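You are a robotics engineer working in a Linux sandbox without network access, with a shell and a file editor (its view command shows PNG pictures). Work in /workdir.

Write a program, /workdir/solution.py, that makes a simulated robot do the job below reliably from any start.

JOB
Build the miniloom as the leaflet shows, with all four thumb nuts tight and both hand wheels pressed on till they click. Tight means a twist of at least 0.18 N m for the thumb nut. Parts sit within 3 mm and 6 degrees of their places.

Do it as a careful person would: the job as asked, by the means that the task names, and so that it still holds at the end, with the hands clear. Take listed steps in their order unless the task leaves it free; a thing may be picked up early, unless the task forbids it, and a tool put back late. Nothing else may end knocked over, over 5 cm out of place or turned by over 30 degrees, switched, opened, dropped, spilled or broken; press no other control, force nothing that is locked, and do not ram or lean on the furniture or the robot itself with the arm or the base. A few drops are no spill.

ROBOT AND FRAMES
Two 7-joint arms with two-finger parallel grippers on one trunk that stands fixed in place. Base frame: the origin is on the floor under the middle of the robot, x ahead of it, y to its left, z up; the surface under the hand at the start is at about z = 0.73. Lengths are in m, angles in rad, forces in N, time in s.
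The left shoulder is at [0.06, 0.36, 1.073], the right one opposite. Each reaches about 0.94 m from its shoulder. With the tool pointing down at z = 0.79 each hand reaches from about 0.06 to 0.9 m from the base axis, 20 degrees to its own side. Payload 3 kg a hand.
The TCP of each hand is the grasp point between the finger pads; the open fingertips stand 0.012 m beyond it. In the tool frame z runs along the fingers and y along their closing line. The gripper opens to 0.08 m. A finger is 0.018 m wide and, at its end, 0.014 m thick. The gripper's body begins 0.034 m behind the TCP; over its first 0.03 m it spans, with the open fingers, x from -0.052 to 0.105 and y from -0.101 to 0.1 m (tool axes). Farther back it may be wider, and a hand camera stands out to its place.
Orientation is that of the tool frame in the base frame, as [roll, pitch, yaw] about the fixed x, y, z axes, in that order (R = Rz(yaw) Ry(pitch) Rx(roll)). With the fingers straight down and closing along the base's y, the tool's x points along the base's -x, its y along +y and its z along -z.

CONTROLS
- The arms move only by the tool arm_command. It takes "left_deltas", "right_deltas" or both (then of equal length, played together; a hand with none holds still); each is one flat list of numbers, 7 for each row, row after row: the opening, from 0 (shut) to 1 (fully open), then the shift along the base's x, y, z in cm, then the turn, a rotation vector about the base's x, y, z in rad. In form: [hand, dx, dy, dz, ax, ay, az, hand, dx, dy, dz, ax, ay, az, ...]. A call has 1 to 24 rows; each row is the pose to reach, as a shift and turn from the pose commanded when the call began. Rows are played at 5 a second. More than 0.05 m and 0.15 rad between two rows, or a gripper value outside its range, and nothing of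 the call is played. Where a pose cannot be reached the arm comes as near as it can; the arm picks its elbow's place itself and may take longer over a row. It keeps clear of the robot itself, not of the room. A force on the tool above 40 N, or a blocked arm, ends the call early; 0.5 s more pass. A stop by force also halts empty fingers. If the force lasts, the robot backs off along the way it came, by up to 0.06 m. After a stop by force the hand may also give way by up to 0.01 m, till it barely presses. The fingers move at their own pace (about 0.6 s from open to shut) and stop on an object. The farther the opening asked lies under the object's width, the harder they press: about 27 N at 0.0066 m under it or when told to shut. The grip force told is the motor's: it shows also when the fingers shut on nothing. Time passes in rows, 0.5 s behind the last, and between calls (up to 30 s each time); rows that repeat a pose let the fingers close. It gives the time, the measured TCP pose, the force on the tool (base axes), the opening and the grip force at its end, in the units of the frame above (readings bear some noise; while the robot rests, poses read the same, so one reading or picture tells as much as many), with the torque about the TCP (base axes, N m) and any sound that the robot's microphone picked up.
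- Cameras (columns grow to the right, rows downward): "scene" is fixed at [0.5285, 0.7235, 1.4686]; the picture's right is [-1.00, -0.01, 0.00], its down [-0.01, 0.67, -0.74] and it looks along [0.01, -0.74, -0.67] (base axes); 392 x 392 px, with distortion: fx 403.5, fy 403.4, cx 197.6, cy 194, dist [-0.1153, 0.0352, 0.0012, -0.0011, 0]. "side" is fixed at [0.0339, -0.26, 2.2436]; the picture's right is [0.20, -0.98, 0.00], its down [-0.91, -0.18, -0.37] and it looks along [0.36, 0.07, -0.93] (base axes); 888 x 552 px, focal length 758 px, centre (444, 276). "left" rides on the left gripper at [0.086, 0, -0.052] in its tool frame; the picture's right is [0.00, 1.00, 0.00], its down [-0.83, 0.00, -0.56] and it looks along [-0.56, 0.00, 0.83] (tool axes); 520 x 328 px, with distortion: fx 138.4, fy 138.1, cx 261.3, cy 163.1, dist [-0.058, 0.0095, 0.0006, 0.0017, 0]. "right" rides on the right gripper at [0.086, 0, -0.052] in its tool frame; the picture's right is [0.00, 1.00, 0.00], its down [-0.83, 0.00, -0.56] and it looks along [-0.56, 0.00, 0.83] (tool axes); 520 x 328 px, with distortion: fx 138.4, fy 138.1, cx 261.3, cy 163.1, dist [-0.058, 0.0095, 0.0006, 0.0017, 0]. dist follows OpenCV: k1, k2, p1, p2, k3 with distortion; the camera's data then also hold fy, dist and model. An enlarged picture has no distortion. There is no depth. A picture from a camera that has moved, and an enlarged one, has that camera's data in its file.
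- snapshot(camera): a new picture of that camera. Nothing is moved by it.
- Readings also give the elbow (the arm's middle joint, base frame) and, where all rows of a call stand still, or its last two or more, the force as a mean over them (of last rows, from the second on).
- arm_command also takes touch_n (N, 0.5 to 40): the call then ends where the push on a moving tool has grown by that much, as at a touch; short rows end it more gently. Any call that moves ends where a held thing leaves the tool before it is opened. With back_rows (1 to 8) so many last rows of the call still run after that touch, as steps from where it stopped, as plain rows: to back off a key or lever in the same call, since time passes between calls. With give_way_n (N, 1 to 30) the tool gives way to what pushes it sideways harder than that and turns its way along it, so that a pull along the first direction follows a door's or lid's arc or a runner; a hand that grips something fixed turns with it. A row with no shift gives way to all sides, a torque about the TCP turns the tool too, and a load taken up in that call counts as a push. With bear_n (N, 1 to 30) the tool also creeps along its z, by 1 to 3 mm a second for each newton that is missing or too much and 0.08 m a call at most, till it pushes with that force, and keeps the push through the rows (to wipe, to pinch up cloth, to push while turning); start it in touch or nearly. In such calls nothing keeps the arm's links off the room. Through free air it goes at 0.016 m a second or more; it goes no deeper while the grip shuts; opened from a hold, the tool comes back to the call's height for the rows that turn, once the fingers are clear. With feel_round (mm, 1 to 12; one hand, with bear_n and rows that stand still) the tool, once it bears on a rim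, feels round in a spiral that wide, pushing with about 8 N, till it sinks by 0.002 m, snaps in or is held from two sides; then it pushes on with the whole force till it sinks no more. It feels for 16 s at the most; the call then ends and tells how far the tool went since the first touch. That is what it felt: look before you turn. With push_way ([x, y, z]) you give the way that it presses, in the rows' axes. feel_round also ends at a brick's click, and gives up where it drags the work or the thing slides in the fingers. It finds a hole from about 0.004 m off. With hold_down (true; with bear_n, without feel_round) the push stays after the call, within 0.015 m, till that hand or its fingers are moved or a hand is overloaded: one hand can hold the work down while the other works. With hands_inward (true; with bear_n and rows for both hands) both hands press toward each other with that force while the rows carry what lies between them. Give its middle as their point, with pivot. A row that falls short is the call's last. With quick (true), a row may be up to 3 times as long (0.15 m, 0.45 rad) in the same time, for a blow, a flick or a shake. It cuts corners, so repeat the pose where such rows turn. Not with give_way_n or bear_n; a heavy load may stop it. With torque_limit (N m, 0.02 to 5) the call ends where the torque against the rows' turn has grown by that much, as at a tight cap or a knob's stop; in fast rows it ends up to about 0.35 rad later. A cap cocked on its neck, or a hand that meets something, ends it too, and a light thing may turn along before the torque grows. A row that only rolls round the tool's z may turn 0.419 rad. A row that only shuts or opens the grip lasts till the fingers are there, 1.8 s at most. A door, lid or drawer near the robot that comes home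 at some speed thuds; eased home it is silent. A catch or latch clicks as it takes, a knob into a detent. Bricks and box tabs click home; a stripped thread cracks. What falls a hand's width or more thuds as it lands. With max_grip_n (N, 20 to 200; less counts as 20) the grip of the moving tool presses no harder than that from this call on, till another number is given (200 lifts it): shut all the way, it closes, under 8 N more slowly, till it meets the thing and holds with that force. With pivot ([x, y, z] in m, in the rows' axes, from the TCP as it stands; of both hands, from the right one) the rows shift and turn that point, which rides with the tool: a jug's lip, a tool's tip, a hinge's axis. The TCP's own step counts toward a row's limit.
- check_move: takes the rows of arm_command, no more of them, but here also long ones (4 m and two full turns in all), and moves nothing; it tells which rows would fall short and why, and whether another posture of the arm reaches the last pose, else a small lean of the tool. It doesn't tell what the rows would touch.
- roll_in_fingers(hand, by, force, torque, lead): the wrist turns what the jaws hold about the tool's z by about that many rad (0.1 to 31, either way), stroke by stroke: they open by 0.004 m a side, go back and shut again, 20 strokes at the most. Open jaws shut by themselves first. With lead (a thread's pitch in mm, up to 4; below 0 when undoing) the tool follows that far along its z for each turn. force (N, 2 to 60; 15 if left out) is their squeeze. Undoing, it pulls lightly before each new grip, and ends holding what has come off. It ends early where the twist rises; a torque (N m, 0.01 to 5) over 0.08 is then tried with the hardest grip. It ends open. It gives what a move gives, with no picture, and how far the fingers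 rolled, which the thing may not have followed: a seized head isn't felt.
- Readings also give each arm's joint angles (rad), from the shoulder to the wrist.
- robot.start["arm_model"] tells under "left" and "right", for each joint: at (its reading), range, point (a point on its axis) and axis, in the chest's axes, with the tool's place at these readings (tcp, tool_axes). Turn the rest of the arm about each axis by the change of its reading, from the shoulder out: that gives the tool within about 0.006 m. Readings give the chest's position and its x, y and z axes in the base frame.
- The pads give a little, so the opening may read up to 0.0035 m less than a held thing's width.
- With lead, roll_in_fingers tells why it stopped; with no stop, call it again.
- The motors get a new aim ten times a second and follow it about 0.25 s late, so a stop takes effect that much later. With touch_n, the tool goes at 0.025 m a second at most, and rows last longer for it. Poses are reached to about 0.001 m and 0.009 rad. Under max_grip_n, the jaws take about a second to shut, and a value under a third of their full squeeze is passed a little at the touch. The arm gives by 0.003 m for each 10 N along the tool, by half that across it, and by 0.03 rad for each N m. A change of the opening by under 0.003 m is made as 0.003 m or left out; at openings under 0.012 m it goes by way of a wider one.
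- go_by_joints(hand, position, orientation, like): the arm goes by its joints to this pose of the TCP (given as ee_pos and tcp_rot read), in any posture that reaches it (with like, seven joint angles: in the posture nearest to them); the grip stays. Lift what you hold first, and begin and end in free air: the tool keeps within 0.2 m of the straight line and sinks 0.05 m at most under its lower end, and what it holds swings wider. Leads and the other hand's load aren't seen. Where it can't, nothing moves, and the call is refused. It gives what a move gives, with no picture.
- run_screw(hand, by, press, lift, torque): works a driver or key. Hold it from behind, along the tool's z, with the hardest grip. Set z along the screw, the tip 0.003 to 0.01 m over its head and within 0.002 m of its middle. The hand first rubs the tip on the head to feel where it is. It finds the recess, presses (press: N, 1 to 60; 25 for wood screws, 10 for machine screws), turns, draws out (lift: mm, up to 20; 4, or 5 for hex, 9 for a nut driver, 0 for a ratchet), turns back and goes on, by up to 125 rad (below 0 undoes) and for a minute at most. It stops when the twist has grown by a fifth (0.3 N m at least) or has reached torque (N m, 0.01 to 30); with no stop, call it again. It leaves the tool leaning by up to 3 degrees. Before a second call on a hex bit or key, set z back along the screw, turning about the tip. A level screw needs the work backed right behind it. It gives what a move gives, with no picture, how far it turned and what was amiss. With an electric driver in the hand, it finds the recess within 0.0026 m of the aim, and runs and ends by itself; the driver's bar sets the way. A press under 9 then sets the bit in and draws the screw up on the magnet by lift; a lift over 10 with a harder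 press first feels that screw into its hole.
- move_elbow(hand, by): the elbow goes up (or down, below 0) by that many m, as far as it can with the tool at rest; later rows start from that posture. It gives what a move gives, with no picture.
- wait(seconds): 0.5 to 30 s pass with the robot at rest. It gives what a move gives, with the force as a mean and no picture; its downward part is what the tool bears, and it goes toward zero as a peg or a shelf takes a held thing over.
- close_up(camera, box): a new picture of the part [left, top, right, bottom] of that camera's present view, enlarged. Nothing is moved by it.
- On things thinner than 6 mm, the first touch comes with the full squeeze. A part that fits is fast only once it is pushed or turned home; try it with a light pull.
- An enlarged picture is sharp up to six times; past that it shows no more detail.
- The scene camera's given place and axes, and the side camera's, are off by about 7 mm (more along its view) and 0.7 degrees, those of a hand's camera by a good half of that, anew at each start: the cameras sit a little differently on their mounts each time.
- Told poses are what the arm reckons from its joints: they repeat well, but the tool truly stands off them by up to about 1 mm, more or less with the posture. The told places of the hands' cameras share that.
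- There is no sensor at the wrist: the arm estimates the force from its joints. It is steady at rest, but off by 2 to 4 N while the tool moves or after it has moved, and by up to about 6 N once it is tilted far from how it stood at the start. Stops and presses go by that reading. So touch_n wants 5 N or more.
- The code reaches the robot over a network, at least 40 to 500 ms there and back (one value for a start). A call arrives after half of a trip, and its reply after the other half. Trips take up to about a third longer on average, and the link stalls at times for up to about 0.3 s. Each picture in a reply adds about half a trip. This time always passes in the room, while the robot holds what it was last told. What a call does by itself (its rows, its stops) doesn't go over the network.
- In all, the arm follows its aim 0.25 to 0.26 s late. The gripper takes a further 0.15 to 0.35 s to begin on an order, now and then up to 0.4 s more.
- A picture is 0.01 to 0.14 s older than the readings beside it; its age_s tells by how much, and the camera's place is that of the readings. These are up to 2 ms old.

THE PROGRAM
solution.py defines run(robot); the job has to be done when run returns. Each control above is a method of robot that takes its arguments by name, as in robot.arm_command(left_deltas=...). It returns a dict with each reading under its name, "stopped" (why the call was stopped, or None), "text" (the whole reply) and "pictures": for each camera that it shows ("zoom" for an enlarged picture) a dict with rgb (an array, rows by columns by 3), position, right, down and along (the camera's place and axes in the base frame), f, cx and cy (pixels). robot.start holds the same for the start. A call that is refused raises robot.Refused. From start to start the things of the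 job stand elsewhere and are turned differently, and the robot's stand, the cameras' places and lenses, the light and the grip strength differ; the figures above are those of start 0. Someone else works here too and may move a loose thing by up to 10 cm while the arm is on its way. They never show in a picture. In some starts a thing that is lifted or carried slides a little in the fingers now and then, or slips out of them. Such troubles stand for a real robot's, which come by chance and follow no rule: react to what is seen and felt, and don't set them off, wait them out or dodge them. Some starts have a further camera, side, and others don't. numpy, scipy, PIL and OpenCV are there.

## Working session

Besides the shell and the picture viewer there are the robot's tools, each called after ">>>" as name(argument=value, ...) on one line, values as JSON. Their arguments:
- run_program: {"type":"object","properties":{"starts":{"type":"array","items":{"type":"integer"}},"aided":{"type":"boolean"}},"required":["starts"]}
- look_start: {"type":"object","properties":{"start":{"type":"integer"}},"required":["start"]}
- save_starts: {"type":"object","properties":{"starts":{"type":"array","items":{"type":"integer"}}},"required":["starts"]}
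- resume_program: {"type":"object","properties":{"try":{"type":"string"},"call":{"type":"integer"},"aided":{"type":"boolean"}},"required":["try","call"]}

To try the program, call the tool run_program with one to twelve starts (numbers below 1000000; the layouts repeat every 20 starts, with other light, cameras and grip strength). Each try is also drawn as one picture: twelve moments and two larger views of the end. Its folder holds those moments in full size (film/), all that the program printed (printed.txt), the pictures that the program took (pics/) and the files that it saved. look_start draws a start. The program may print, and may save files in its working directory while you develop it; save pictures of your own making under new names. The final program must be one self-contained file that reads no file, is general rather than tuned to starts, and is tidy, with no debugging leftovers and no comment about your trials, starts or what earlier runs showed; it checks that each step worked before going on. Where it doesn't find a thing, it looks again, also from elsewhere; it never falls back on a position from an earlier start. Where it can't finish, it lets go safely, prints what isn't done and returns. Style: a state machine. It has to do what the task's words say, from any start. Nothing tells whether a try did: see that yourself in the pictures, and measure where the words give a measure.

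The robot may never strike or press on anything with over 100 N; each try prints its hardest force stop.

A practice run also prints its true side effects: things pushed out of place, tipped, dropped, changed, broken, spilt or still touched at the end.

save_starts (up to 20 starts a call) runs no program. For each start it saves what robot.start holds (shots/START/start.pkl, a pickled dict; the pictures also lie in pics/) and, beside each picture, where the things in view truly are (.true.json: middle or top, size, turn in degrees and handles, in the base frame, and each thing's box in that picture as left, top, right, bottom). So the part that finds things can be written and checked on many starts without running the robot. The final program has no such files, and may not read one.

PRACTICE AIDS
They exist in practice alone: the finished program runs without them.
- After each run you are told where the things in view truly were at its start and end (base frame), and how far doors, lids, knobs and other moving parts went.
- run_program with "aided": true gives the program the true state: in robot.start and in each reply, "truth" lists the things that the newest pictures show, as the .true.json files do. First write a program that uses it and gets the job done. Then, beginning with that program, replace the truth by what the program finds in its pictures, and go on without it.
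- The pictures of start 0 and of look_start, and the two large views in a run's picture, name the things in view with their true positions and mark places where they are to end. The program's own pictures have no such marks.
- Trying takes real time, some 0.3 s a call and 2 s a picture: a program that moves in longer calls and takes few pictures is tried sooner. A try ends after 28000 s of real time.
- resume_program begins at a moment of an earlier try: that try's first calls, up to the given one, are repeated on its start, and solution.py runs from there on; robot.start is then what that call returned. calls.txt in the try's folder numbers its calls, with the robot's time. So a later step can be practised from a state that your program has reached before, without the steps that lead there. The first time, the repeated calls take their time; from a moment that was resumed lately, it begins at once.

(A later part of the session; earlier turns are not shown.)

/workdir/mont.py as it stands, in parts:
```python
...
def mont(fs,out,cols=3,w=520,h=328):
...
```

View /workdir/runs/047_start450/film.png

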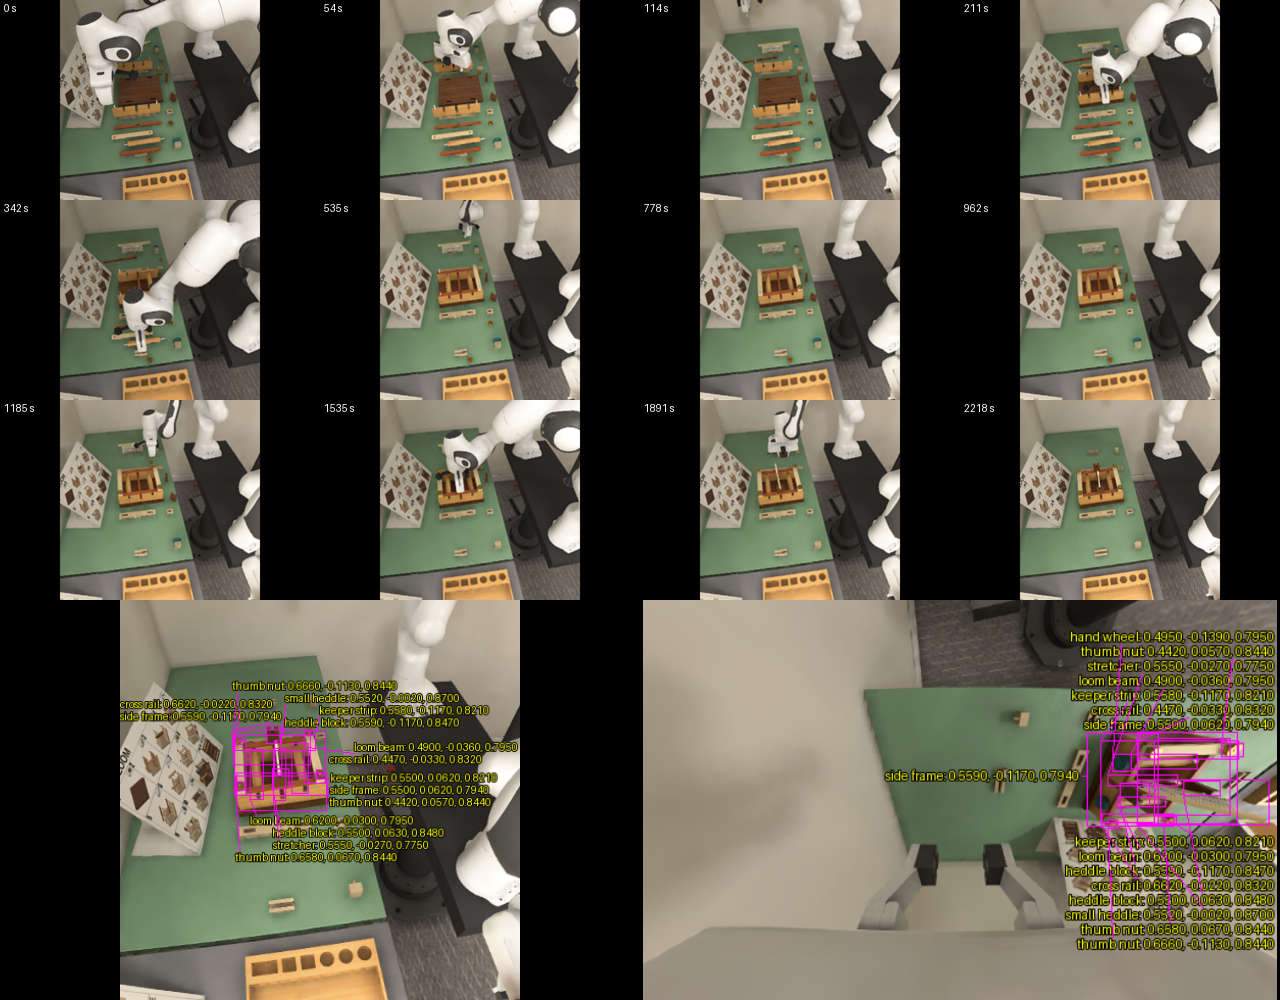

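```bash
cd /workdir; cat src/h_build.py
```

```text
# ---------------------------------------------------------------- the job, as a state machine

AHEAD = (120, 0, 400, 176)
BROAD = (10, 0, 510, 315)
WIDE = (50, 0, 470, 270)
ALONG = (130, 0, 390, 260)
TOUCH, FIRM_PUSH = 8, 31
TIGHT, THREAD_PITCH, STROKE = 0.21, 1.0, 2.4
FASTENED, ON_STUDS = ('nut', 'wheel'), ('keeper', 'rail')
LEEWAY = {'nut': 9.5, 'wheel': 4, 'heddle': 5.5}
MOST_MISHAPS, MOST_PLANS = 25, 120
MISRECKONINGS = (ArithmeticError, AttributeError, LookupError, TypeError, ValueError)


class Mishap(Exception):
    """A step did not work; the machine recovers and plans anew."""


class Builder:
    """Each state is a method that returns the next state, or None at the end."""

    def __init__(self, robot):
        self.robot = robot
        self.arms = {hand: Arm(robot, hand) for hand in SIDES}
        self.arm = self.bench = self.planner = self.job = None
        self.held, self.taken_at, self.braced = None, None, False
        self.leads, self.guesses, self.doubted, self.examined = [], [], [], []
        self.views, self.entries, self.flaws = [], [], []
        self.mishaps = self.plans = self.searches = self.sweeps = self.setbacks = self.attempts = 0
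        self.height = self.proofs = 0

    def run(self):
        state = self.find_plate
        while state:
            state = self.step(state)

    def step(self, state):
        try:
            return state()
        except (Mishap, self.robot.Refused) + MISRECKONINGS as mishap:
            print(f'{state.__name__}: {mishap}')
            self.mishaps += 1
            if state == self.finish:
                return None
            return self.recover if self.mishaps < MOST_MISHAPS else self.finish

    # -- helpers

    def route(self, arm, start, goal, held=None):
        part = None if held is None else self.job.part
        load = [] if held is None else [carry(held, part.shape.skin)]
        return Relief(self.bench.bodies(part)).route(arm.hand, start, goal, load)

    def travel(self, arm, goal, held=None):
        corners = self.route(arm, arm.pose, goal, held) if self.bench else [goal, goal]
        if corners is None:
            raise Mishap('no way leads there')
        self.follow(arm, corners, 0.045 if held is None else 0.03)

    def follow(self, arm, corners, stride):
        arm.raise_elbow()
        self.go(arm, *corners[:-1], stride=stride)
        arm.straighten()
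        if length(corners[-1][:3, 3] - arm.pose[:3, 3]) > 3 * MM:
            self.go(arm, corners[-1], stride=0.014)

    @staticmethod
    def go(arm, *corners, **options):
        stopped = arm.move(*corners, **options)
        if stopped:
            raise Mishap(stopped)

    def park(self, arm):
        if length(arm.pose[:3, 3] - PARKED[arm.hand][:3, 3]) > 0.03:
            self.travel(arm, PARKED[arm.hand])

    def take_arm(self, hand):
        self.park(self.arms['left' if hand == 'right' else 'right'])
        self.arm = self.arms[hand]
        return self.arm

    def view_from(self, hand, eye, rotation=DOWN, points=None):
        """A view, of the points or of all that is below, from that place or from as near to it as the arm reaches."""
        def easily_reached(place):
            way = reach_margin(hand, place) > 0.015 and self.route(arm, arm.pose, place)
            return way and way[-2][2, 3] < TABLE_Z + 0.48

        arm, tool = self.take_arm(hand), pose(eye, rotation) @ at(-86, 0, 52)
        ease = SHOULDERS[hand] + 0.45 * X - tool[:3, 3]
        choices = [shifted(tool, share * ease) for share in np.linspace(0, 1, 30)]
        self.travel(arm, next(filter(easily_reached, choices), choices[-1]))
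        return arm.look(AHEAD if points is None else arm.window(points))

    def look_round(self, centre):
        """Views of a place on the table from four sides."""
        hand, views = 'left' if centre[1] > 0 else 'right', []
        for yaw in (0.9, 0.1, -0.8, -1.9):
            swing = turn(Z * yaw * SIDES[hand]) @ turn(Y * -0.15)
            views.append(self.view_from(hand, np.r_[centre[:2], TABLE_Z] + swing @ (-0.07, 0, 0.33), swing @ DOWN))
        return views

    def look_all_over(self, shift):
        views = []
        for row, y in enumerate((0.42, 0.2, -0.03, -0.27, -0.5)):
            for x, skew in ((-0.13, -0.04), (0.07, 0.04))[::BOTH[row % 2]]:
                eye = self.bench.origin[:3, 3] + (x, y + skew, 0.34) + shift
                views.append(self.view_from('left' if y > 0 else 'right', eye))
        return views

    def scene(self, views, *without):
        return Scene(views, self.bench.table, self.bench.bodies(*without))

    def lose(self, part, *frames):
        """Strikes a part off the bench, to be looked for round its last known pose and at the other poses."""
        for parts in (self.bench.loose, self.bench.fitted):
            if part in parts:
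                parts.remove(part)
        self.leads.append(part.centre)
        self.guesses += [(part.kind, frame) for frame in frames or [part.frame]]

    def goal(self, short=0.0):
        """The tool pose that holds the part so many mm short of its place."""
        target = self.job.target
        frame = target.frame if target.seat is None else self.bench.plate.frame @ target.seat
        return shifted(frame, way_out(self.job.kind, frame) * short * MM) @ inverse(self.held)

    def outward(self):
        return unit(self.goal(1)[:3, 3] - self.goal()[:3, 3])

    def shortfall(self):
        """How many mm the held part is still short of its place."""
        return (self.arm.pose[:3, 3] - self.goal()[:3, 3]) @ self.outward() / MM

    def aside(self):
        """How many mm the held part lies beside the way to its place."""
        return length((self.arm.pose - self.goal(self.shortfall()))[:3, 3]) / MM

    def measure_part(self, closely):
        """Finds the held part in a new picture, which it returns."""
        arm, part = self.arm, self.job.part
        self.check_grip()
        part.frame = arm.pose @ self.held
        if closely and part.kind not in LONG_GRIPS:
            view = arm.look(arm.window(np.vstack([part.corners + 0.02 * way for way in (X, -X, Y, -Y, -2 * Z)])))
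        else:
            view = arm.look(ALONG if closely else WIDE)
        self.held = fit_held(part, self.held, arm.pose, [view], self.bench.fitted).frame
        view.blockers.append((part.shape, arm.pose @ self.held))
        return view

    def measure(self, spread):
        """Finds the held part in a new picture, and the loom in all those taken since it was last touched."""
        self.views.append(self.measure_part(bool(self.views)))
        if not self.measure_loom(self.views, spread):
            raise Mishap('the loom is not where it was')
        if length(turn_of((self.held @ self.job.grasp.tool)[:3, :3])) > 0.26:
            self.give_up_hold(f'the {self.job.kind} has turned too far in the fingers')

    def give_up_hold(self, reason):
        self.setbacks = max(self.setbacks, 1)
        raise Mishap(reason)

    def measure_loom(self, views, spread, guess=None):
        loom = fit_loom(self.bench, views, spread, self.bench.plate.frame if guess is None else guess)
        if loom.quality > 0.4:
            self.bench.move_plate(loom.frame)
        return loom.quality > 0.4

    def feel_in(self, enough):
        """While the part rests on a rim and still gets on, feels round for the opening."""
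        before = np.inf
        while enough < self.shortfall() < before - 2 and self.holding():
            before = self.shortfall()
            self.arm.play([self.arm.pose] * 3, bear_n=TOUCH, feel_round=3, push_way=(-self.outward()).tolist())

    def holding(self):
        return self.arm.holds(self.job.grasp.width, self.job.grasp.rough)

    def check_grip(self):
        if not self.holding():
            raise Mishap(f'the {self.job.kind} is not in the fingers')

    # -- getting to know the table

    def find_plate(self):
        arm = self.take_arm('right')
        for place in ((0.52, -0.06, 1.14), (0.45, -0.2, 1.2), (0.45, 0.1, 1.2)):
            self.travel(arm, pose(place + 0.01 * self.mishaps * Y, DOWN))
            plate = find_base(arm.look(BROAD), [])
            if plate is not None:
                self.bench = Bench(plate)
                return self.calibrate
        raise Mishap('the base plate is not to be seen')

    def calibrate(self):
        """Looks at the plate with each wrist turned four ways and from two sides, to learn how its camera sits."""
        plate, plates = self.bench.plate.frame, []
        for hand in ('right', 'left'):
            views = []
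            for yaw, tilt in ((-1.4, 0), (0, 0.25), (0, -0.3), (0.9, 0)):
                swing = turn(Z * yaw * SIDES[hand]) @ turn(Y * tilt)
                views.append(self.view_from(hand, plate[:3, 3] + swing @ (-0.06, 0, 0.25), swing @ DOWN))
            for side in (-0.12, 0.16):
                eye = plate[:3, 3] + (-0.08, side * SIDES[hand], 0.28)
                views.append(self.view_from(hand, eye, points=carry(plate, 1.15 * SHAPES['base'].corners)))
            starts = [shifted(plate, 0.012 * way) for way in (0 * X, X, -X, Y, -Y)]
            agreement, mount, plate = max((fit_mount(views, start) for start in starts), key=lambda found: found[0])
            if agreement < 0.6:
                raise Mishap('the plate does not look the same from all sides')
            self.arm.mount = mount
            plates.append(plate)
        self.bench = Bench(nudged(plates[0], step_between(*plates) / 2))
        self.planner = Planner(self.bench)
        return self.survey

    def survey(self):
        """Looks over the whole table, from new places each time."""
        bench = self.bench
        views = self.look_all_over(((0, 0, 0), (0.04, -0.1, -0.03), (-0.03, 0.09, -0.03))[self.sweeps % 3])
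        self.sweeps += 1
        if all(body.kind != 'leaflet' or body.centre[1] > bench.high[1] for body in bench.fixed):
            bench.fixed.append(find_leaflet(views, bench.origin))
        for upright in (False, True) if bench.loose or bench.fitted else (True,):
            self.leads += find_parts(bench, views, -np.inf, np.inf, bench.rests, upright)
        return self.plan

    def search(self):
        """Looks round a place for missing parts, however they lie."""
        centre = self.leads[0]
        self.leads = [lead for lead in self.leads if length((lead - centre)[:2]) > 0.05]
        views = self.look_round(centre)
        if length((centre - self.bench.plate.centre)[:2]) < 0.2:
            self.measure_loom(views, 6)
        self.searches += 1
        low, high = centre[:2] - 0.28, centre[:2] + 0.28
        for upright in (False, True):
            leads = find_parts(self.bench, views, low, high, self.guesses + self.bench.rests, upright)
            self.leads += [lead for lead in leads if length((lead - centre)[:2]) > 0.05 and self.searches < 6]
        return self.plan

    def examine_beam(self):
        """Looks closely at both ends of a beam, to be sure which has the long tip."""
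        beam = self.examined[-1]
        hand, eye = 'left' if beam.centre[1] > 0 else 'right', np.r_[beam.centre[:2] - (0.05, 0), TABLE_Z + 0.28]
        views = [self.view_from(hand, eye, points=carry(beam.frame, 1.25 * beam.shape.corners))]
        scene = self.scene(views, beam)
        sighting = scene.locate('beam', beam.frame, 5)
        if sighting.sure > 0.45:
            beam.frame = max((sighting.frame, sighting.frame @ at(0, 0, 0, 180)), key=scene.tip_shows)
        return self.plan

    # -- mishaps

    def recover(self):
        arm, job = self.arm, self.job
        if self.taken_at is not None:
            self.planner.bar(job.hand, self.taken_at)
        if self.held is not None:
            if self.holding():
                return self.withdraw
            job.part.frame, self.held = arm.pose @ self.held, None
            self.lose(job.part, job.source.frame, shifted(job.target.frame, (job.kind == 'nut') * 6.5 * MM * Z))
            arm.grip(min(arm.width + 0.012, (job.grasp.width + 8) * MM))
        self.unbrace()
        for other in self.arms.values():
            if length(other.pose[:3, 3] - MEETING) < 0.12:
                other.move(other.pose @ at(0, 0, -130), stride=0.02)
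        if arm.pose[2, 3] < TABLE_Z + 0.2:
            arm.move(shifted(arm.pose, 0.06 * way_in(arm.pose)), stride=0.015)
        return self.unbend if self.planner else self.find_plate

    def withdraw(self):
        """Backs a held part away to try again; the second time, it is put down to be taken anew."""
        job, arm, bench = self.job, self.arm, self.bench
        self.setbacks += 1
        if self.setbacks > 4:
            return self.let_go
        clear = ENTRIES[job.kind][0] + 10
        if length(arm.pose[:3, 3] - self.goal()[:3, 3]) < clear * MM:
            self.go(arm, shifted(arm.pose, self.outward() * (clear - self.shortfall()) * MM), stride=0.005)
        self.unbrace()
        self.take_arm(job.hand)
        if self.views and not self.measure_loom(self.views, 6):
            self.go(arm, shifted(arm.pose, 0.12 * Z))
            view = self.measure_part(False)
            if not self.measure_loom([view], 8):
                self.measure_loom([view], 8, find_base(view, bench.fixed))
        if self.setbacks > 1:
            self.planner.bar(job.hand, job.target.frame @ job.grasp.tool)
            for refuge in itertools.islice(self.planner.refuges(job, self.held), 12):
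                way = self.route(arm, arm.pose, refuge.frame @ inverse(self.held), self.held)
                if way and arm.can_follow(way):
                    job.target, job.sequel = refuge, None
                    break
        return self.carry

    def let_go(self):
        """Sets the held part down right where the hand is, to be looked for anew."""
        arm, part = self.arm, self.job.part
        arm.move(shifted(arm.pose, (TABLE_Z - arm.pose[2, 3]) * Z), stride=0.005, touch_n=TOUCH)
        arm.grip(arm.width + 0.012)
        part.frame, self.held = arm.pose @ self.held, None
        self.lose(part)
        return self.recover

    def unbend(self):
        """An elbow that has swung out could meet a wall; with the tool upright in free air it comes back."""
        arm = self.arm
        if arm.elbow_out:
            with contextlib.suppress(Mishap):
                self.travel(arm, pose((0.5, 0.5 * arm.pose[1, 3], TABLE_Z + 0.26), DOWN))
        return self.plan

    # -- one transfer

    def plan(self):
        bench, kind = self.bench, self.bench.next_kind()
        self.plans, self.taken_at = self.plans + 1, None
        if kind is None or self.plans > MOST_PLANS:
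            return self.finish
        if any(map(bench.unfound, SEATS)):
            if self.leads:
                return self.search
            if self.sweeps < (3 if bench.unfound(kind) else 2):
                return self.survey
        else:
            self.leads, self.guesses, self.sweeps, self.searches = [], [], 0, 0
        for part, seat, twist in itertools.product(bench.loose, bench.free_seats(kind), likenesses(kind)):
< truncated lines 331-388 >
...pose(found[:3, 3], part.frame[:3, :3]) if spins else found
        job.source = self.planner.source(part)
        return self.plan if gone or job.source.gaps(job.grasp).min() < -1 * MM else self.grasp

    def grasp(self):
        job, arm = self.job, self.arm
        tool = job.part.frame @ job.grasp.tool
        up = way_in(tool)
        arm.move(shifted(tool, 0.06 * up), shifted(tool, 0.025 * up), stride=0.005, touch_n=TOUCH) \
            or arm.move(shifted(tool, 0.021 * up), tool, stride=0.005, touch_n=TOUCH)
        self.taken_at = tool
        if arm.pose[2, 3] - tool[2, 3] > 3 * MM:
            raise Mishap(f'the hand touched something over the {job.kind}')
        centred = (job.kind == 'nut', True, False)
        self.held = shifted(inverse(job.grasp.tool), np.where(centred, 0, carry(inverse(arm.pose), tool[:3, 3])))
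        arm.grip(0)
        self.check_grip()
        if job.kind == 'nut' and job.target.seat is not None and job.target.has(job.part):
            self.height, self.attempts, self.proofs = self.shortfall(), 0, 0
            return self.screw
        slides = job.kind == 'heddle' and job.part.upright and job.target.seat is None and not job.sequel
        return self.slide if slides else self.lift

    def slide(self):
        arm = self.arm
        shift = self.job.target.frame[:3, 3] - self.job.source.frame[:3, 3]
        along = self.job.part.frame[:3, 0]
        end = shifted(arm.pose, along * (along @ shift))
        self.go(arm, shifted(arm.pose, 3 * MM * Z), shifted(end, 3 * MM * Z), end, stride=0.008)
        return self.release

    def lift(self):
        job, arm = self.job, self.arm
        self.go(arm, shifted(arm.pose, 0.02 * way_out(job.kind, job.part.frame)), stride=0.005)
        self.check_grip()
        return self.carry

    def carry(self):
        job, self.taken_at = self.job, None
        if job.sequel:
            self.travel(self.arm, self.goal(), self.held)
            return self.hand_over
        if job.target.seat is None:
            self.travel(self.arm, self.goal(40), self.held)
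            return self.lay_down if job.grasp.rough else self.set_down
        self.entries, self.attempts, self.arm.sounds = list(ENTRIES[job.kind]), 0, ''
        return self.sight

    def hand_over(self):
        """The other hand takes the part in the air; only then does this one let go."""
        giver, taker, sequel = self.arm, self.arms[self.job.sequel.hand], self.job.sequel
        self.measure_part(True)
        self.go(giver, self.goal(), stride=0.01)
        tool = giver.pose @ self.held @ sequel.grasp.tool
        ready = tool @ at(0, 0, -130)
        taker.opening = opening = (sequel.grasp.width + 12) * MM
        self.go(taker, shifted(ready, SIDES[taker.hand] * 0.1 * Y), ready, tool @ at(0, 0, -50))
        stopped = taker.move(tool, stride=0.005, touch_n=TOUCH)
        if not stopped:
            taker.grip(0)
        if stopped or not taker.holds(sequel.grasp.width):
            taker.grip(opening)
            self.go(taker, ready)
            raise Mishap(f'the other hand could not take the {sequel.kind}')
        giver.grip((self.job.grasp.width + 12) * MM)
        self.job, self.arm, self.held = sequel, taker, inverse(sequel.grasp.tool)
        back = giver.pose @ at(0, 0, -130)
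        self.go(giver, back, shifted(back, SIDES[giver.hand] * 0.1 * Y), stride=0.02)
        self.park(giver)
        self.measure_part(True)
        return self.carry

    def sight(self):
        """Hovers beside the seat, so that the part does not hide it."""
        hover = self.goal(self.entries[0] + 22)
        side = hover[:3, 1] * np.sign(hover[:3, 1] @ (self.bench.plate.centre - hover[:3, 3]))
        self.travel(self.arm, shifted(hover, side * 0.04 * (self.job.kind == 'frame')), self.held)
        self.views = []
        self.measure(6)
        return self.brace if self.job.kind == 'wheel' and not self.braced else self.align

    def brace(self):
        """The left hand takes hold of the left side of the loom, opposite the wheel's seat."""
        left = self.arms['left']
        hold = levelled(self.bench.plate.frame) @ at(np.sign(self.job.target.seat[0, 3]) * 36, 90, 63) @ pose(rotation=DOWN)
        left.opening = 0.034
        self.travel(left, shifted(hold, 0.035 * Z))
        self.braced = True
        self.go(left, hold, stride=0.005, touch_n=TOUCH)
        left.grip(0)
        if not left.holds(16):
            raise Mishap('the left hand has no hold on the loom')
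        self.views = []
        return self.align

    def unbrace(self):
        left = self.arms['left']
        if self.braced:
            left.grip(0.034)
            left.move(shifted(left.pose, 0.07 * Z))
            self.braced = False

    def set_down(self):
        self.measure_part(True)
        self.arm.move(self.goal(25), self.goal(-1), stride=0.005, touch_n=TOUCH)
        if self.job.kind in dict(RESTING):
            self.feel_in(4)
        self.check_grip()
        if self.shortfall() > 5 + 5 * self.setbacks:
            raise Mishap(f'something is in the way of the {self.job.kind}')
        return self.release

    def lay_down(self):
        """Lets a roughly held part settle on the table, where it is then looked for anew."""
        job, arm = self.job, self.arm
        arm.move(self.goal(25), self.goal(), stride=0.005, touch_n=TOUCH)
        arm.grip(job.target.opening(job.grasp))
        job.part.frame, self.held = job.target.frame, None
        self.lose(job.part)
        raise Mishap(f'the {job.kind} had to be laid down')

    def align(self):
        """Hovers just short of the seat until a picture asks for no more than a small correction."""
        hover = self.entries[0] + 5
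        for _ in range(3):
            self.go(self.arm, self.goal(hover + 10), self.goal(hover), stride=0.005)
            self.measure(2.5)
            if length(step_between(self.arm.pose, self.goal(hover)) * (1, 1, 1, 0.1, 0.1, 0.1)) < 4 * MM:
                break
        self.arm.move(self.goal(hover - 2.5), stride=0.003, touch_n=TOUCH)
        return self.thread if self.job.kind in ON_STUDS else self.insert

    def thread(self):
        """Stirs the part onto its two studs, at first only so far that it can't jam if one end stays up."""
        arm, part, entry = self.arm, self.job.part, self.entries[0]
        radius = (1.2, 1.2, 1.8, 0.8, 1.5)[self.attempts] * MM
        angles = np.arange(20) * np.pi / 3 + 2.4 * self.attempts
        stir = [nudged(self.goal(short), np.r_[turn(Z * angle) @ X * radius, Z * 0.006 * np.sin(0.7 * angle)])
                for short, angle in zip(np.linspace(entry + 1, entry - 4, len(angles)), angles)]
        arm.play(stir + [self.goal(entry - 5.5)] * 2, touch_n=1.5 * TOUCH)
        self.measure_part(True)
        part.frame = arm.pose @ self.held
        if part.off(self.goal() @ self.held) > entry - 1.5:
            return self.retry
        arm.move(self.goal(entry - 6), self.goal(-2), stride=0.003, touch_n=TOUCH)
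        self.feel_in(3)
        return self.release

    def insert(self):
        arm, kind, entry = self.arm, self.job.kind, self.entries[0]
        depth, leeway = self.entries[1] + 5 if self.entries[1:] else -2, LEEWAY.get(kind, 3)
        arm.move(self.goal(entry + 2), self.goal(depth), stride=0.003, touch_n=TOUCH)
        self.feel_in(max(depth, 0) + leeway)
        self.check_grip()
        if self.aside() > 3:
            self.views = []
            self.measure(7)
        self.height = self.shortfall()
        astray = self.aside() > 3.5 + self.attempts / 2 + 2 * (kind == 'heddle')
        if astray or not -4 - 5 * (kind == 'wheel') < self.height < max(depth, 0) + leeway:
            return self.retry
        if kind == 'nut' and self.height < 2:
            self.give_up_hold('the nut does not take the thread')
        if kind == 'heddle' and self.height < leeway and self.aside() > 1:
            arm.move(self.goal(self.height + 1), self.goal(self.height), stride=MM, touch_n=TOUCH)
        self.entries, self.attempts, self.proofs = self.entries[1:], 0, 0
        return self.align if self.height > leeway else {'nut': self.screw, 'wheel': self.press}.get(kind, self.release)

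    def retry(self):
        self.attempts += 1
        if self.attempts > (4 if self.job.kind in ON_STUDS else 3):
            raise Mishap(f'the {self.job.kind} does not go in')
        back = self.entries[0] + 10 - self.shortfall()
        self.go(self.arm, shifted(self.arm.pose, self.outward() * back * MM), stride=0.004)
        self.views = []
        self.measure(5)
        return self.align

    def screw(self):
        """One stroke of the wrist. A nut is tight once it has twice withstood the twist and then held against the hand."""
        arm = self.arm
        if not self.attempts and length(lean_and_yaw(arm.hand, arm.pose)[0]) > 0.04:
            self.attempts += 1
            arm.grip(0.037)
            return self.regrip
        arm.grip(0)
        withstood = (self.height < 2 or self.attempts > 8) and arm.twist(0.7, swing=0.035, torque_limit=TIGHT)
        angle = min(STROKE - arm.roll, 0.8 if withstood else np.inf)
        arm.twist(angle, 0.8 * MM, 0.06 if withstood else 0.41)
        self.height = max(self.height - THREAD_PITCH * angle / (2 * np.pi), 0.3)
        borne = arm.torque[2]
        arm.grip(0.037)
        self.proofs += bool(withstood) and borne - arm.torque[2] > 0.08
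        self.attempts += 1
        if self.proofs < 2 and self.attempts < 24:
            return self.regrip
        if self.proofs < 2:
            self.flaws.append('a thumb nut did not prove tight')
        return self.release

    def regrip(self):
        """Turns the open hand back and sees how far the nut has come."""
        arm, nut = self.arm, self.job.part
        if arm.roll > STROKE - 1.5:
            arm.twist(-STROKE - arm.roll)
        nut.frame = self.goal(self.height) @ self.held
        if self.attempts % 2:
            view = arm.look(arm.window(carry(nut.frame, 2 * nut.shape.corners)))
            found = fit([(nut.shape, ALONE)], nut.frame, [view], [], (0.3, 0.3, 4, 0.1, 0.1, 0.1), (4, 3, 2, 1, 1))
            if found.quality > 0.5:
                self.height = max(self.height + 0.7 * (found.frame[2, 3] - nut.frame[2, 3]) / MM, 0.3)
        above = self.goal(self.height) @ self.held @ self.job.grasp.tool
        upright = pose(above[:3, 3], turn(Z * lean_and_yaw(arm.hand, arm.pose)[1]) @ DOWN)
        arm.play(between(arm.hand, arm.pose, upright, 0.01, 0.06))
        return self.screw

    def press(self):
        """Pushes the wheel along its axle till it clicks; if it does not, again with the shut fingertips."""
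        arm, out = self.arm, self.outward()
        while 'snap' not in arm.sounds and arm.force @ out < FIRM_PUSH + 2 * self.attempts and self.shortfall() > -30:
            if arm.move(shifted(arm.pose, -2 * MM * out), stride=MM):
                break
        arm.move(shifted(arm.pose, out * (arm.force @ out) * 0.45 * MM), stride=0.003)
        if 'snap' in arm.sounds:
            return self.release
        self.attempts += 1
        if self.attempts > 2:
            raise Mishap('the wheel does not click')
        if self.attempts == 1:
            arm.grip(0.055)
            self.go(arm, shifted(self.goal(25), -0.002 * Z), stride=0.008)
            arm.grip(0)
            arm.move(shifted(self.goal(-10), -0.002 * Z), stride=0.003, touch_n=TOUCH)
        return self.press

    def release(self):
        job, arm, out = self.job, self.arm, self.outward()
        job.part.frame, self.held = job.target.frame, None
        if job.target.seat is not None:
            self.bench.seat(job.part, job.target.seat)
        arm.grip(job.target.opening(job.grasp))
        arm.move(shifted(arm.pose, 0.015 * out), shifted(arm.pose, 0.015 * out + 0.055 * Z), stride=0.012)
        self.unbrace()
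        return self.centre if job.kind == 'heddle' and job.target.seat is not None else self.check

    def centre(self):
        """The heddle has play along its length. If it clearly lies off the middle, it is taken once more and shifted."""
        def ends_show(far):
            frame, others = shifted(heddle.frame, far * MM * along), self.bench.bodies(heddle)
            return fit([(heddle.shape, ALONE)], frame, views, others, (1, 1, 0.3, 0.01, 0.01, 0.3), (1.2, 1, 1)).weakest

        job, arm, views = self.job, self.arm, [self.arm.look(WIDE)]
        self.measure_loom(views, 6)
        heddle, along = job.part, job.part.frame[:3, 0]
        far = max((-3, -2, 2, 3), key=ends_show)
        if ends_show(far) > max(0.35, *map(ends_show, (-1, 0, 1))) + 0.15:
            off = far * MM * along
            tool = shifted(heddle.frame @ job.grasp.tool, off)
            if not arm.move(shifted(tool, 0.03 * Z), tool, stride=0.005, touch_n=TOUCH):
                arm.grip(0)
                arm.move(shifted(arm.pose, MM * Z), shifted(arm.pose, MM * Z - 0.55 * off), stride=MM)
                arm.grip(job.target.opening(job.grasp))
            arm.move(shifted(tool, 0.07 * Z), stride=0.012)
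        return self.check

    def check(self):
        """Sees that the part is where it was put, if need be from more sides; with the heddle, the blocks too.
        Nuts and wheels have shown it by holding."""
        def in_place(part):
            sighting = self.scene(views, part).locate(part.kind, part.frame, 3)
            return sighting.fit.quality > 0.62 and part.off(sighting.frame) < (2.8 if fitted else 4)

        job, views = self.job, [self.arm.look(WIDE)]
        fitted, unsure = job.part.seat is not None, [job.part]
        if fitted:
            self.measure_loom(views, 6)
            unsure = [] if job.kind in FASTENED else self.bench.fitted[-3:] if job.kind == 'heddle' else unsure
        unsure = [part for part in unsure if not in_place(part)]
        if fitted and unsure:
            views = self.look_round(job.part.centre)
            self.measure_loom(views, 6)
        for part in [part for part in unsure if not in_place(part)]:
            print(f'check: the {part.kind} is not where it was put')
            self.lose(part)
        return self.unbend

    def finish(self):
        """Sets down whatever is still held, takes the hands away and tells what is not done."""
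        with contextlib.suppress(Mishap, self.robot.Refused):
            if self.held is not None:
                self.let_go()
            self.unbrace()
        for arm in self.arms.values():
            with contextlib.suppress(Mishap, self.robot.Refused):
                self.park(arm)
        missing = [kind for kind in SEATS for _ in (self.bench.free_seats(kind) if self.bench else SEATS[kind])]
        undone = self.flaws + (['not fitted: ' + ', '.join(missing)] if missing else [])
        print('; '.join(undone) or 'The miniloom is built.')
        return None


def run(robot):
    Builder(robot).run()
```

```bash
cd /workdir; sed -n 328,392p src/h_build.py; cat plain.py
```

```text
        else:
            self.leads, self.guesses, self.sweeps, self.searches = [], [], 0, 0
        for part, seat, twist in itertools.product(bench.loose, bench.free_seats(kind), likenesses(kind)):
            if part.kind == kind not in FASTENED and part.upright and part.off(bench.plate.frame @ seat @ twist) < 2:
                bench.seat(part, seat @ twist)
                return self.plan
        for part in bench.loose:
            if part.kind == kind == 'beam' and part not in self.examined:
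                self.examined.append(part)
                return self.examine_beam
        self.views, self.setbacks = [], 0
        self.job = self.planner.next_transfer(kind) if any(part.kind == kind for part in bench.loose) else None
        if self.job is None and self.mishaps < MOST_MISHAPS:
            for part in [part for part in bench.loose if part.kind == kind]:
                self.lose(part)
            self.planner.barred, self.mishaps = [], self.mishaps + 5
            return self.plan
        return self.approach if self.job else self.finish

    def approach(self):
        """Goes over the part if the arm can follow the whole transfer; if not from here, perhaps from nearer by."""
        job = self.job
        arm = self.take_arm(job.hand)
        pick, place = (site.frame @ job.grasp.tool for site in (job.source, job.target))
        nearer = pose((0.45, 0.6 * pick[1, 3], TABLE_Z + 0.24), pick[:3, :3])
        for last in (False, True):
            there = self.route(arm, arm.pose, shifted(pick, 0.07 * way_in(pick)))
            onward = self.route(arm, pick, place, inverse(job.grasp.tool))
            reached = there and arm.can_follow(there + [pick])
            if reached and onward and arm.can_follow(there + onward):
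                job.part.frame, arm.opening = job.source.frame, min(job.source.opening(job.grasp), FULL_OPENING)
                self.taken_at = pick
                self.follow(arm, there, 0.045)
                return self.inspect
            way = None if last else self.route(arm, arm.pose, nearer)
            if way and arm.can_follow(way):
                self.follow(arm, way, 0.045)
        self.planner.bar(job.hand, place if reached else pick)
        return self.plan

    def inspect(self):
        """Finds the part anew from right over it, and sees whether its neighbours are still in their places."""
        job, arm, part = self.job, self.arm, self.job.part
        views = [arm.look(WIDE)] + ([] if job.kind in LONG_GRIPS else [arm.look(arm.window(part.corners))])
        bare = self.scene(views[:1], *self.bench.loose)
        gone = [other for other in self.bench.loose if other is not part and bare.support(other.kind, other.frame) < -0.5
                and all(length(other.centre - place) > 0.01 for place in self.doubted)]
        self.doubted += [other.centre for other in gone]
        scene = self.scene(views, part)
        sighting = scene.locate(part.kind, part.frame, 5)
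        if sighting.fit.count > 15 and sighting.sure < 0.45:
            gone.append(part)
        for other in gone:
            self.lose(other)
        found = sighting.frame if sighting.fit.count > 15 else part.frame
        spins = part.kind == 'nut' or part.kind == 'wheel' and not part.upright
        turned = scene.right_way_round(part.kind, sighting).frame if spins and not gone else found
        if turned[2, :3] @ found[2, :3] < -0.9 and np.abs(found[2, :3]).max() > 0.99:
            part.frame = turned
            return self.plan
        part.frame = pose(found[:3, 3], part.frame[:3, :3]) if spins else found
        job.source = self.planner.source(part)
        return self.plan if gone or job.source.gaps(job.grasp).min() < -1 * MM else self.grasp

    def grasp(self):
"""views of a run without dev logs"""
from dev import *
def raw_views(run):
    d=glob.glob(f'/workdir/runs/{run}*')[0]
    calls=[int(l.split()[0]) for l in open(d+'/calls.txt') if 'close_up' in l or 'snapshot' in l]
    fs=sorted((f for f in glob.glob(d+'/pics/*.png') if '/000_' not in f),key=lambda f:int(os.path.basename(f).split('_')[0]))
    return dict(zip(calls,fs))
def mk(f,mount=None,w=80):
    v=View(pic(f),mount); tool=v.told@inverse(CAM); v.tool=tool; v.blockers=[(fingers(w),tool),(PALM_BODY,tool)]; return v
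def setup(run):
    R=raw_views(run); fs=list(R.values())
    plate=find_base(mk(fs[0]),[]); M={}; plates=[]
    for h,sub in (('right',fs[1:7]),('left',fs[7:13])):
        views=[mk(f) for f in sub]
        starts=[shifted(plate,0.012*way) for way in (0*X,X,-X,Y,-Y)]
        a,M[h],plate=max((fit_mount(views,s) for s in starts),key=lambda f:f[0]); plates.append(plate)
    bench=Bench(nudged(plates[0],step_between(*plates)/2))
    sv=[mk(f,M['left' if i<4 else 'right']) for i,f in enumerate(fs[13:23])]
    return R,M,bench,sv
```

```bash
cd /workdir; wc -l runs/047_start450/calls.txt; head -3 runs/047_start450/calls.txt | cut -c1-300; ls runs/047_start450/pics | tail -130 | grep png | tr '\n' ' '; ls runs/047_start450/film
```

```text
1011 runs/047_start450/calls.txt
1 3.7 s arm_command
2 5.6 s go_by_joints
3 8.0 s arm_command
724_zoom.png 731_zoom.png 747_zoom.png 753_zoom.png 754_zoom.png 763_zoom.png 765_zoom.png 771_zoom.png 778_zoom.png 779_zoom.png 787_zoom.png 789_zoom.png 795_zoom.png 800_zoom.png 807_zoom.png 809_zoom.png 815_zoom.png 817_zoom.png 822_zoom.png 827_zoom.png 829_zoom.png 831_zoom.png 833_zoom.png 838_zoom.png 839_zoom.png 842_zoom.png 844_zoom.png 846_zoom.png 848_zoom.png 851_zoom.png 853_zoom.png 855_zoom.png 857_zoom.png 862_zoom.png 863_zoom.png 869_zoom.png 879_zoom.png 882_zoom.png 886_zoom.png 891_zoom.png 895_zoom.png 902_zoom.png 903_zoom.png 912_zoom.png 918_zoom.png 922_zoom.png 926_zoom.png 927_zoom.png 934_zoom.png 936_zoom.png 941_zoom.png 945_zoom.png 950_zoom.png 951_zoom.png 959_zoom.png 961_zoom.png 963_zoom.png 970_zoom.png 974_zoom.png 979_zoom.png 980_zoom.png 987_zoom.png 989_zoom.png 991_zoom.png 996_zoom.png 00_0s.png
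01_54s.png
02_114s.png
03_211s.png
04_342s.png
05_535s.png
06_778s.png
07_962s.png
08_1185s.png
09_1535s.png
10_1891s.png
11_2218s.png
```

```bash
cd /workdir; sed -n 715,1011p runs/047_start450/calls.txt | awk '{printf "%s:%s:%s  ", $1,$2,substr($4,1,5)} END{print ""}'; cat mont.py; ls runs/047_start450/pics | grep png | sort -n | tail -75 | tr '\n' ' '
```

```text
715:1583.8:go_by  716:1584.2:close  717:1584.8:close  718:1588.2:arm_c  719:1590.7:arm_c  720:1592.6:arm_c  721:1594.7:arm_c  722:1600.0:arm_c  723:1602.8:go_by  724:1604.5:arm_c  725:1604.9:close  726:1608.0:arm_c  727:1608.3:close  728:1610.1:arm_c  729:1612.5:arm_c  730:1615.0:arm_c  731:1617.7:arm_c  732:1618.0:close  733:1618.8:check  734:1619.2:check  735:1623.6:arm_c  736:1625.3:arm_c  737:1625.7:close  738:1629.1:arm_c  739:1631.6:arm_c  740:1633.6:arm_c  741:1635.7:arm_c  742:1640.8:arm_c  743:1642.0:arm_c  744:1642.4:close  745:1645.6:arm_c  746:1645.9:close  747:1647.5:arm_c  748:1651.3:arm_c  749:1659.7:arm_c  750:1677.2:arm_c  751:1681.4:arm_c  752:1681.8:close  753:1685.2:arm_c  754:1685.6:close  755:1687.6:arm_c  756:1692.9:arm_c  757:1694.2:arm_c  758:1696.4:arm_c  759:1696.8:close  760:1699.4:arm_c  761:1701.1:arm_c  762:1705.9:arm_c  763:1706.3:close  764:1709.8:arm_c  765:1710.1:close  766:1714.3:arm_c  767:1714.7:close  768:1717.9:arm_c  769:1718.2:close  770:1719.8:arm_c  771:1722.7:arm_c  772:1724.8:arm_c  773:1727.4:arm_c  774:1727.8:close  775:1728.4:close  776:1734.1:arm_c  777:1735.2:arm_c  778:1735.5:close  779:1738.6:arm_c  780:1739.0:close  781:1742.2:arm_c  782:1742.6:close  783:1746.0:arm_c  784:1746.4:close  785:1752.5:arm_c  786:1754.0:arm_c  787:1754.3:close  788:1757.4:arm_c  789:1757.7:close  790:1761.0:arm_c  791:1761.3:close  792:1764.8:arm_c  793:1765.1:close  794:1768.1:check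  795:1768.5:check  796:1771.0:arm_c  797:1773.4:arm_c  798:1773.8:close  799:1774.3:close  800:1778.0:arm_c  801:1780.5:arm_c  802:1782.5:arm_c  803:1784.6:arm_c  804:1788.9:arm_c  805:1789.2:close  806:1790.7:arm_c  807:1796.0:arm_c  808:1797.0:arm_c  809:1800.1:arm_c  810:1802.1:arm_c  811:1804.0:arm_c  812:1807.7:arm_c  813:1812.0:arm_c  814:1812.3:close  815:1815.7:arm_c  816:1817.8:arm_c  817:1818.2:close  818:1820.6:arm_c  819:1822.5:arm_c  820:1824.5:arm_c  821:1824.9:close  822:1826.8:arm_c  823:1829.2:check  824:1832.3:arm_c  825:1835.3:arm_c  826:1835.7:close  827:1839.2:arm_c  828:1841.2:arm_c  829:1843.9:arm_c  830:1844.3:close  831:1850.0:arm_c  832:1851.8:arm_c  833:1853.7:go_by  834:1854.0:check  835:1854.4:check  836:1858.4:arm_c  837:1858.8:close  838:1859.3:close  839:1863.2:arm_c  840:1865.7:arm_c  841:1867.7:arm_c  842:1870.0:arm_c  843:1873.8:arm_c  844:1875.8:arm_c  845:1877.7:arm_c  846:1879.8:arm_c  847:1880.1:close  848:1882.8:arm_c  849:1885.1:check  850:1888.3:arm_c  851:1891.4:arm_c  852:1891.7:close  853:1895.9:arm_c  854:1897.9:arm_c  855:1900.6:arm_c  856:1900.9:close  857:1901.7:check  858:1902.0:check  859:1903.9:arm_c  860:1904.2:close  861:1904.7:close  862:1908.5:arm_c  863:1910.9:arm_c  864:1913.0:arm_c  865:1915.1:arm_c  866:1919.0:arm_c  867:1921.0:arm_c  868:1921.4:close  869:1925.1:arm_c  870:1925.5:close  871:1927.3:arm_c  872:1929.8:check  873:1933.0:arm_c  874:1936.1:arm_c  875:1936.5:close  876:1939.8:arm_c  877:1941.9:arm_c  878:1944.5:arm_c  879:1945.1:close  880:1945.8:check  881:1946.1:check  882:1951.3:arm_c  883:1953.4:arm_c  884:1953.8:close  885:1954.3:close  886:1958.0:arm_c  887:1960.4:arm_c  888:1962.5:arm_c  889:1964.5:arm_c  890:1970.0:arm_c  891:1973.1:arm_c  892:1975.2:arm_c  893:1975.6:close  894:1978.0:arm_c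  895:1978.4:close  896:1981.2:arm_c  897:1981.6:close  898:1983.5:arm_c  899:1986.1:check  900:1991.4:arm_c  901:1993.9:arm_c  902:1996.9:arm_c  903:1997.2:close  904:2000.9:arm_c  905:2002.9:arm_c  906:2005.6:arm_c  907:2006.0:close  908:2006.6:check  909:2007.0:check  910:2012.2:arm_c  911:2014.3:arm_c  912:2014.7:close  913:2015.2:close  914:2018.8:arm_c  915:2021.3:arm_c  916:2023.4:arm_c  917:2025.4:arm_c  918:2029.3:arm_c  919:2031.3:arm_c  920:2031.7:close  921:2034.2:arm_c  922:2034.5:close  923:2037.4:arm_c  924:2037.8:close  925:2039.8:arm_c  926:2042.4:check  927:2045.6:arm_c  928:2048.7:arm_c  929:2049.1:close  930:2052.6:arm_c  931:2054.5:arm_c  932:2057.2:arm_c  933:2057.5:close  934:2058.2:check  935:2058.6:check  936:2060.4:arm_c  937:2060.8:close  938:2061.3:close  939:2064.9:arm_c  940:2067.6:arm_c  941:2069.7:arm_c  942:2071.7:arm_c  943:2075.6:arm_c  944:2077.6:arm_c  945:2078.0:close  946:2080.5:arm_c  947:2080.9:close  948:2083.8:arm_c  949:2084.2:close  950:2086.1:arm_c  951:2089.1:check  952:2092.4:arm_c  953:2095.4:arm_c  954:2095.8:close  955:2099.1:arm_c  956:2101.1:arm_c  957:2103.8:arm_c  958:2104.2:close  959:2104.9:check  960:2105.2:check  961:2107.9:arm_c  962:2108.2:close  963:2108.8:close  964:2112.8:arm_c  965:2115.2:arm_c  966:2117.3:arm_c  967:2119.4:arm_c  968:2121.2:arm_c  969:2123.2:arm_c  970:2128.5:arm_c  971:2128.9:close  972:2132.0:arm_c  973:2132.3:close  974:2135.4:arm_c  975:2135.7:close  976:2139.2:arm_c  977:2139.5:close  978:2142.8:check  979:2143.1:check  980:2148.4:arm_c  981:2148.7:close  982:2149.2:close  983:2152.8:arm_c  984:2155.2:arm_c  985:2157.3:arm_c  986:2159.4:arm_c  987:2164.6:arm_c  988:2165.7:arm_c  989:2166.1:close  990:2167.5:arm_c  991:2172.7:arm_c  992:2175.8:arm_c  993:2177.8:arm_c  994:2179.7:arm_c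  995:2183.4:arm_c  996:2187.7:arm_c  997:2188.0:close  998:2192.8:arm_c  999:2194.5:move_  1000:2196.6:arm_c  1001:2196.9:close  1002:2199.4:arm_c  1003:2199.7:close  1004:2201.2:arm_c  1005:2203.7:arm_c  1006:2206.2:arm_c  1007:2208.8:arm_c  1008:2209.2:close  1009:2214.8:arm_c  1010:2215.8:arm_c  1011:2217.8:go_by  
import cv2,sys,numpy as np,os
def mont(fs,out,cols=3,w=520,h=328):
    ims=[]
    for f in fs:
        im=cv2.imread(f) if isinstance(f,str) else f
        s=min(w/im.shape[1],h/im.shape[0])
        if abs(s-1)>0.01: im=cv2.resize(im,None,fx=s,fy=s,interpolation=cv2.INTER_AREA if s<1 else cv2.INTER_CUBIC)
        c=np.zeros((h,w,3),np.uint8); c[:im.shape[0],:im.shape[1]]=im[:h,:w]
        if isinstance(f,str): cv2.putText(c,os.path.basename(f)[:-4],(3,14),0,0.5,(0,255,255),1)
        ims.append(c)
    while len(ims)%cols: ims.append(np.zeros((h,w,3),np.uint8))
    cv2.imwrite(out,np.vstack([np.hstack(ims[i:i+cols]) for i in range(0,len(ims),cols)]))
if __name__=='__main__':
    mont(sys.argv[3:],sys.argv[1],int(sys.argv[2]))
789_zoom.png 795_zoom.png 800_zoom.png 807_zoom.png 809_zoom.png 815_zoom.png 817_zoom.png 822_zoom.png 827_zoom.png 829_zoom.png 831_zoom.png 833_zoom.png 838_zoom.png 839_zoom.png 842_zoom.png 844_zoom.png 846_zoom.png 848_zoom.png 851_zoom.png 853_zoom.png 855_zoom.png 857_zoom.png 862_zoom.png 863_zoom.png 869_zoom.png 879_zoom.png 882_zoom.png 886_zoom.png 891_zoom.png 895_zoom.png 902_zoom.png 903_zoom.png 912_zoom.png 918_zoom.png 922_zoom.png 926_zoom.png 927_zoom.png 934_zoom.png 936_zoom.png 941_zoom.png 945_zoom.png 950_zoom.png 951_zoom.png 959_zoom.png 961_zoom.png 963_zoom.png 970_zoom.png 974_zoom.png 979_zoom.png 980_zoom.png 987_zoom.png 989_zoom.png 991_zoom.png 996_zoom.png 1000_zoom.png 1004_zoom.png 1005_zoom.png 1012_zoom.png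 1014_zoom.png 1016_zoom.png 1021_zoom.png 1026_zoom.png 1030_zoom.png 1031_zoom.png 1039_zoom.png 1041_zoom.png 1043_zoom.png 1045_zoom.png 1049_zoom.png 1050_zoom.png 1057_zoom.png 1065_zoom.png 1069_zoom.png 1071_zoom.png 1076_zoom.png 
```

```bash
cd /workdir; cat > cm.py <<'E'
"""montage of a run's pictures by call range: cm.py RUN FROM TO [out]"""
import sys,glob,os,cv2,numpy as np
from mont import mont
run,a,b=sys.argv[1],int(sys.argv[2]),int(sys.argv[3])
d=glob.glob(f'/workdir/runs/{run}*')[0]
calls=[int(l.split()[0]) for l in open(d+'/calls.txt') if 'close_up' in l or 'snapshot' in l]
fs=sorted((f for f in glob.glob(d+'/pics/*.png') if '/000_' not in f),key=lambda f:int(os.path.basename(f).split('_')[0]))
ims=[]
for c,f in zip(calls,fs):
    if a<=c<=b:
        im=cv2.imread(f); s=min(400/im.shape[1],260/im.shape[0]); im=cv2.resize(im,None,fx=s,fy=s,interpolation=cv2.INTER_AREA)
        cv2.putText(im,str(c),(3,16),0,0.6,(0,255,255),2); ims.append(im)
mont(ims,sys.argv[4] if len(sys.argv)>4 else '/tmp/m.png',4,400,260); print(len(ims))
E
python3 cm.py 047_start450 660 746 /tmp/m1.png; python3 cm.py 047_start450 747 806 /tmp/m2.png; python3 cm.py 047_start450 807 880 /tmp/m3.png;  python3 cm.py 047_start450 937 1011 /tmp/m4.png
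```

```text
16
20
16
20
```

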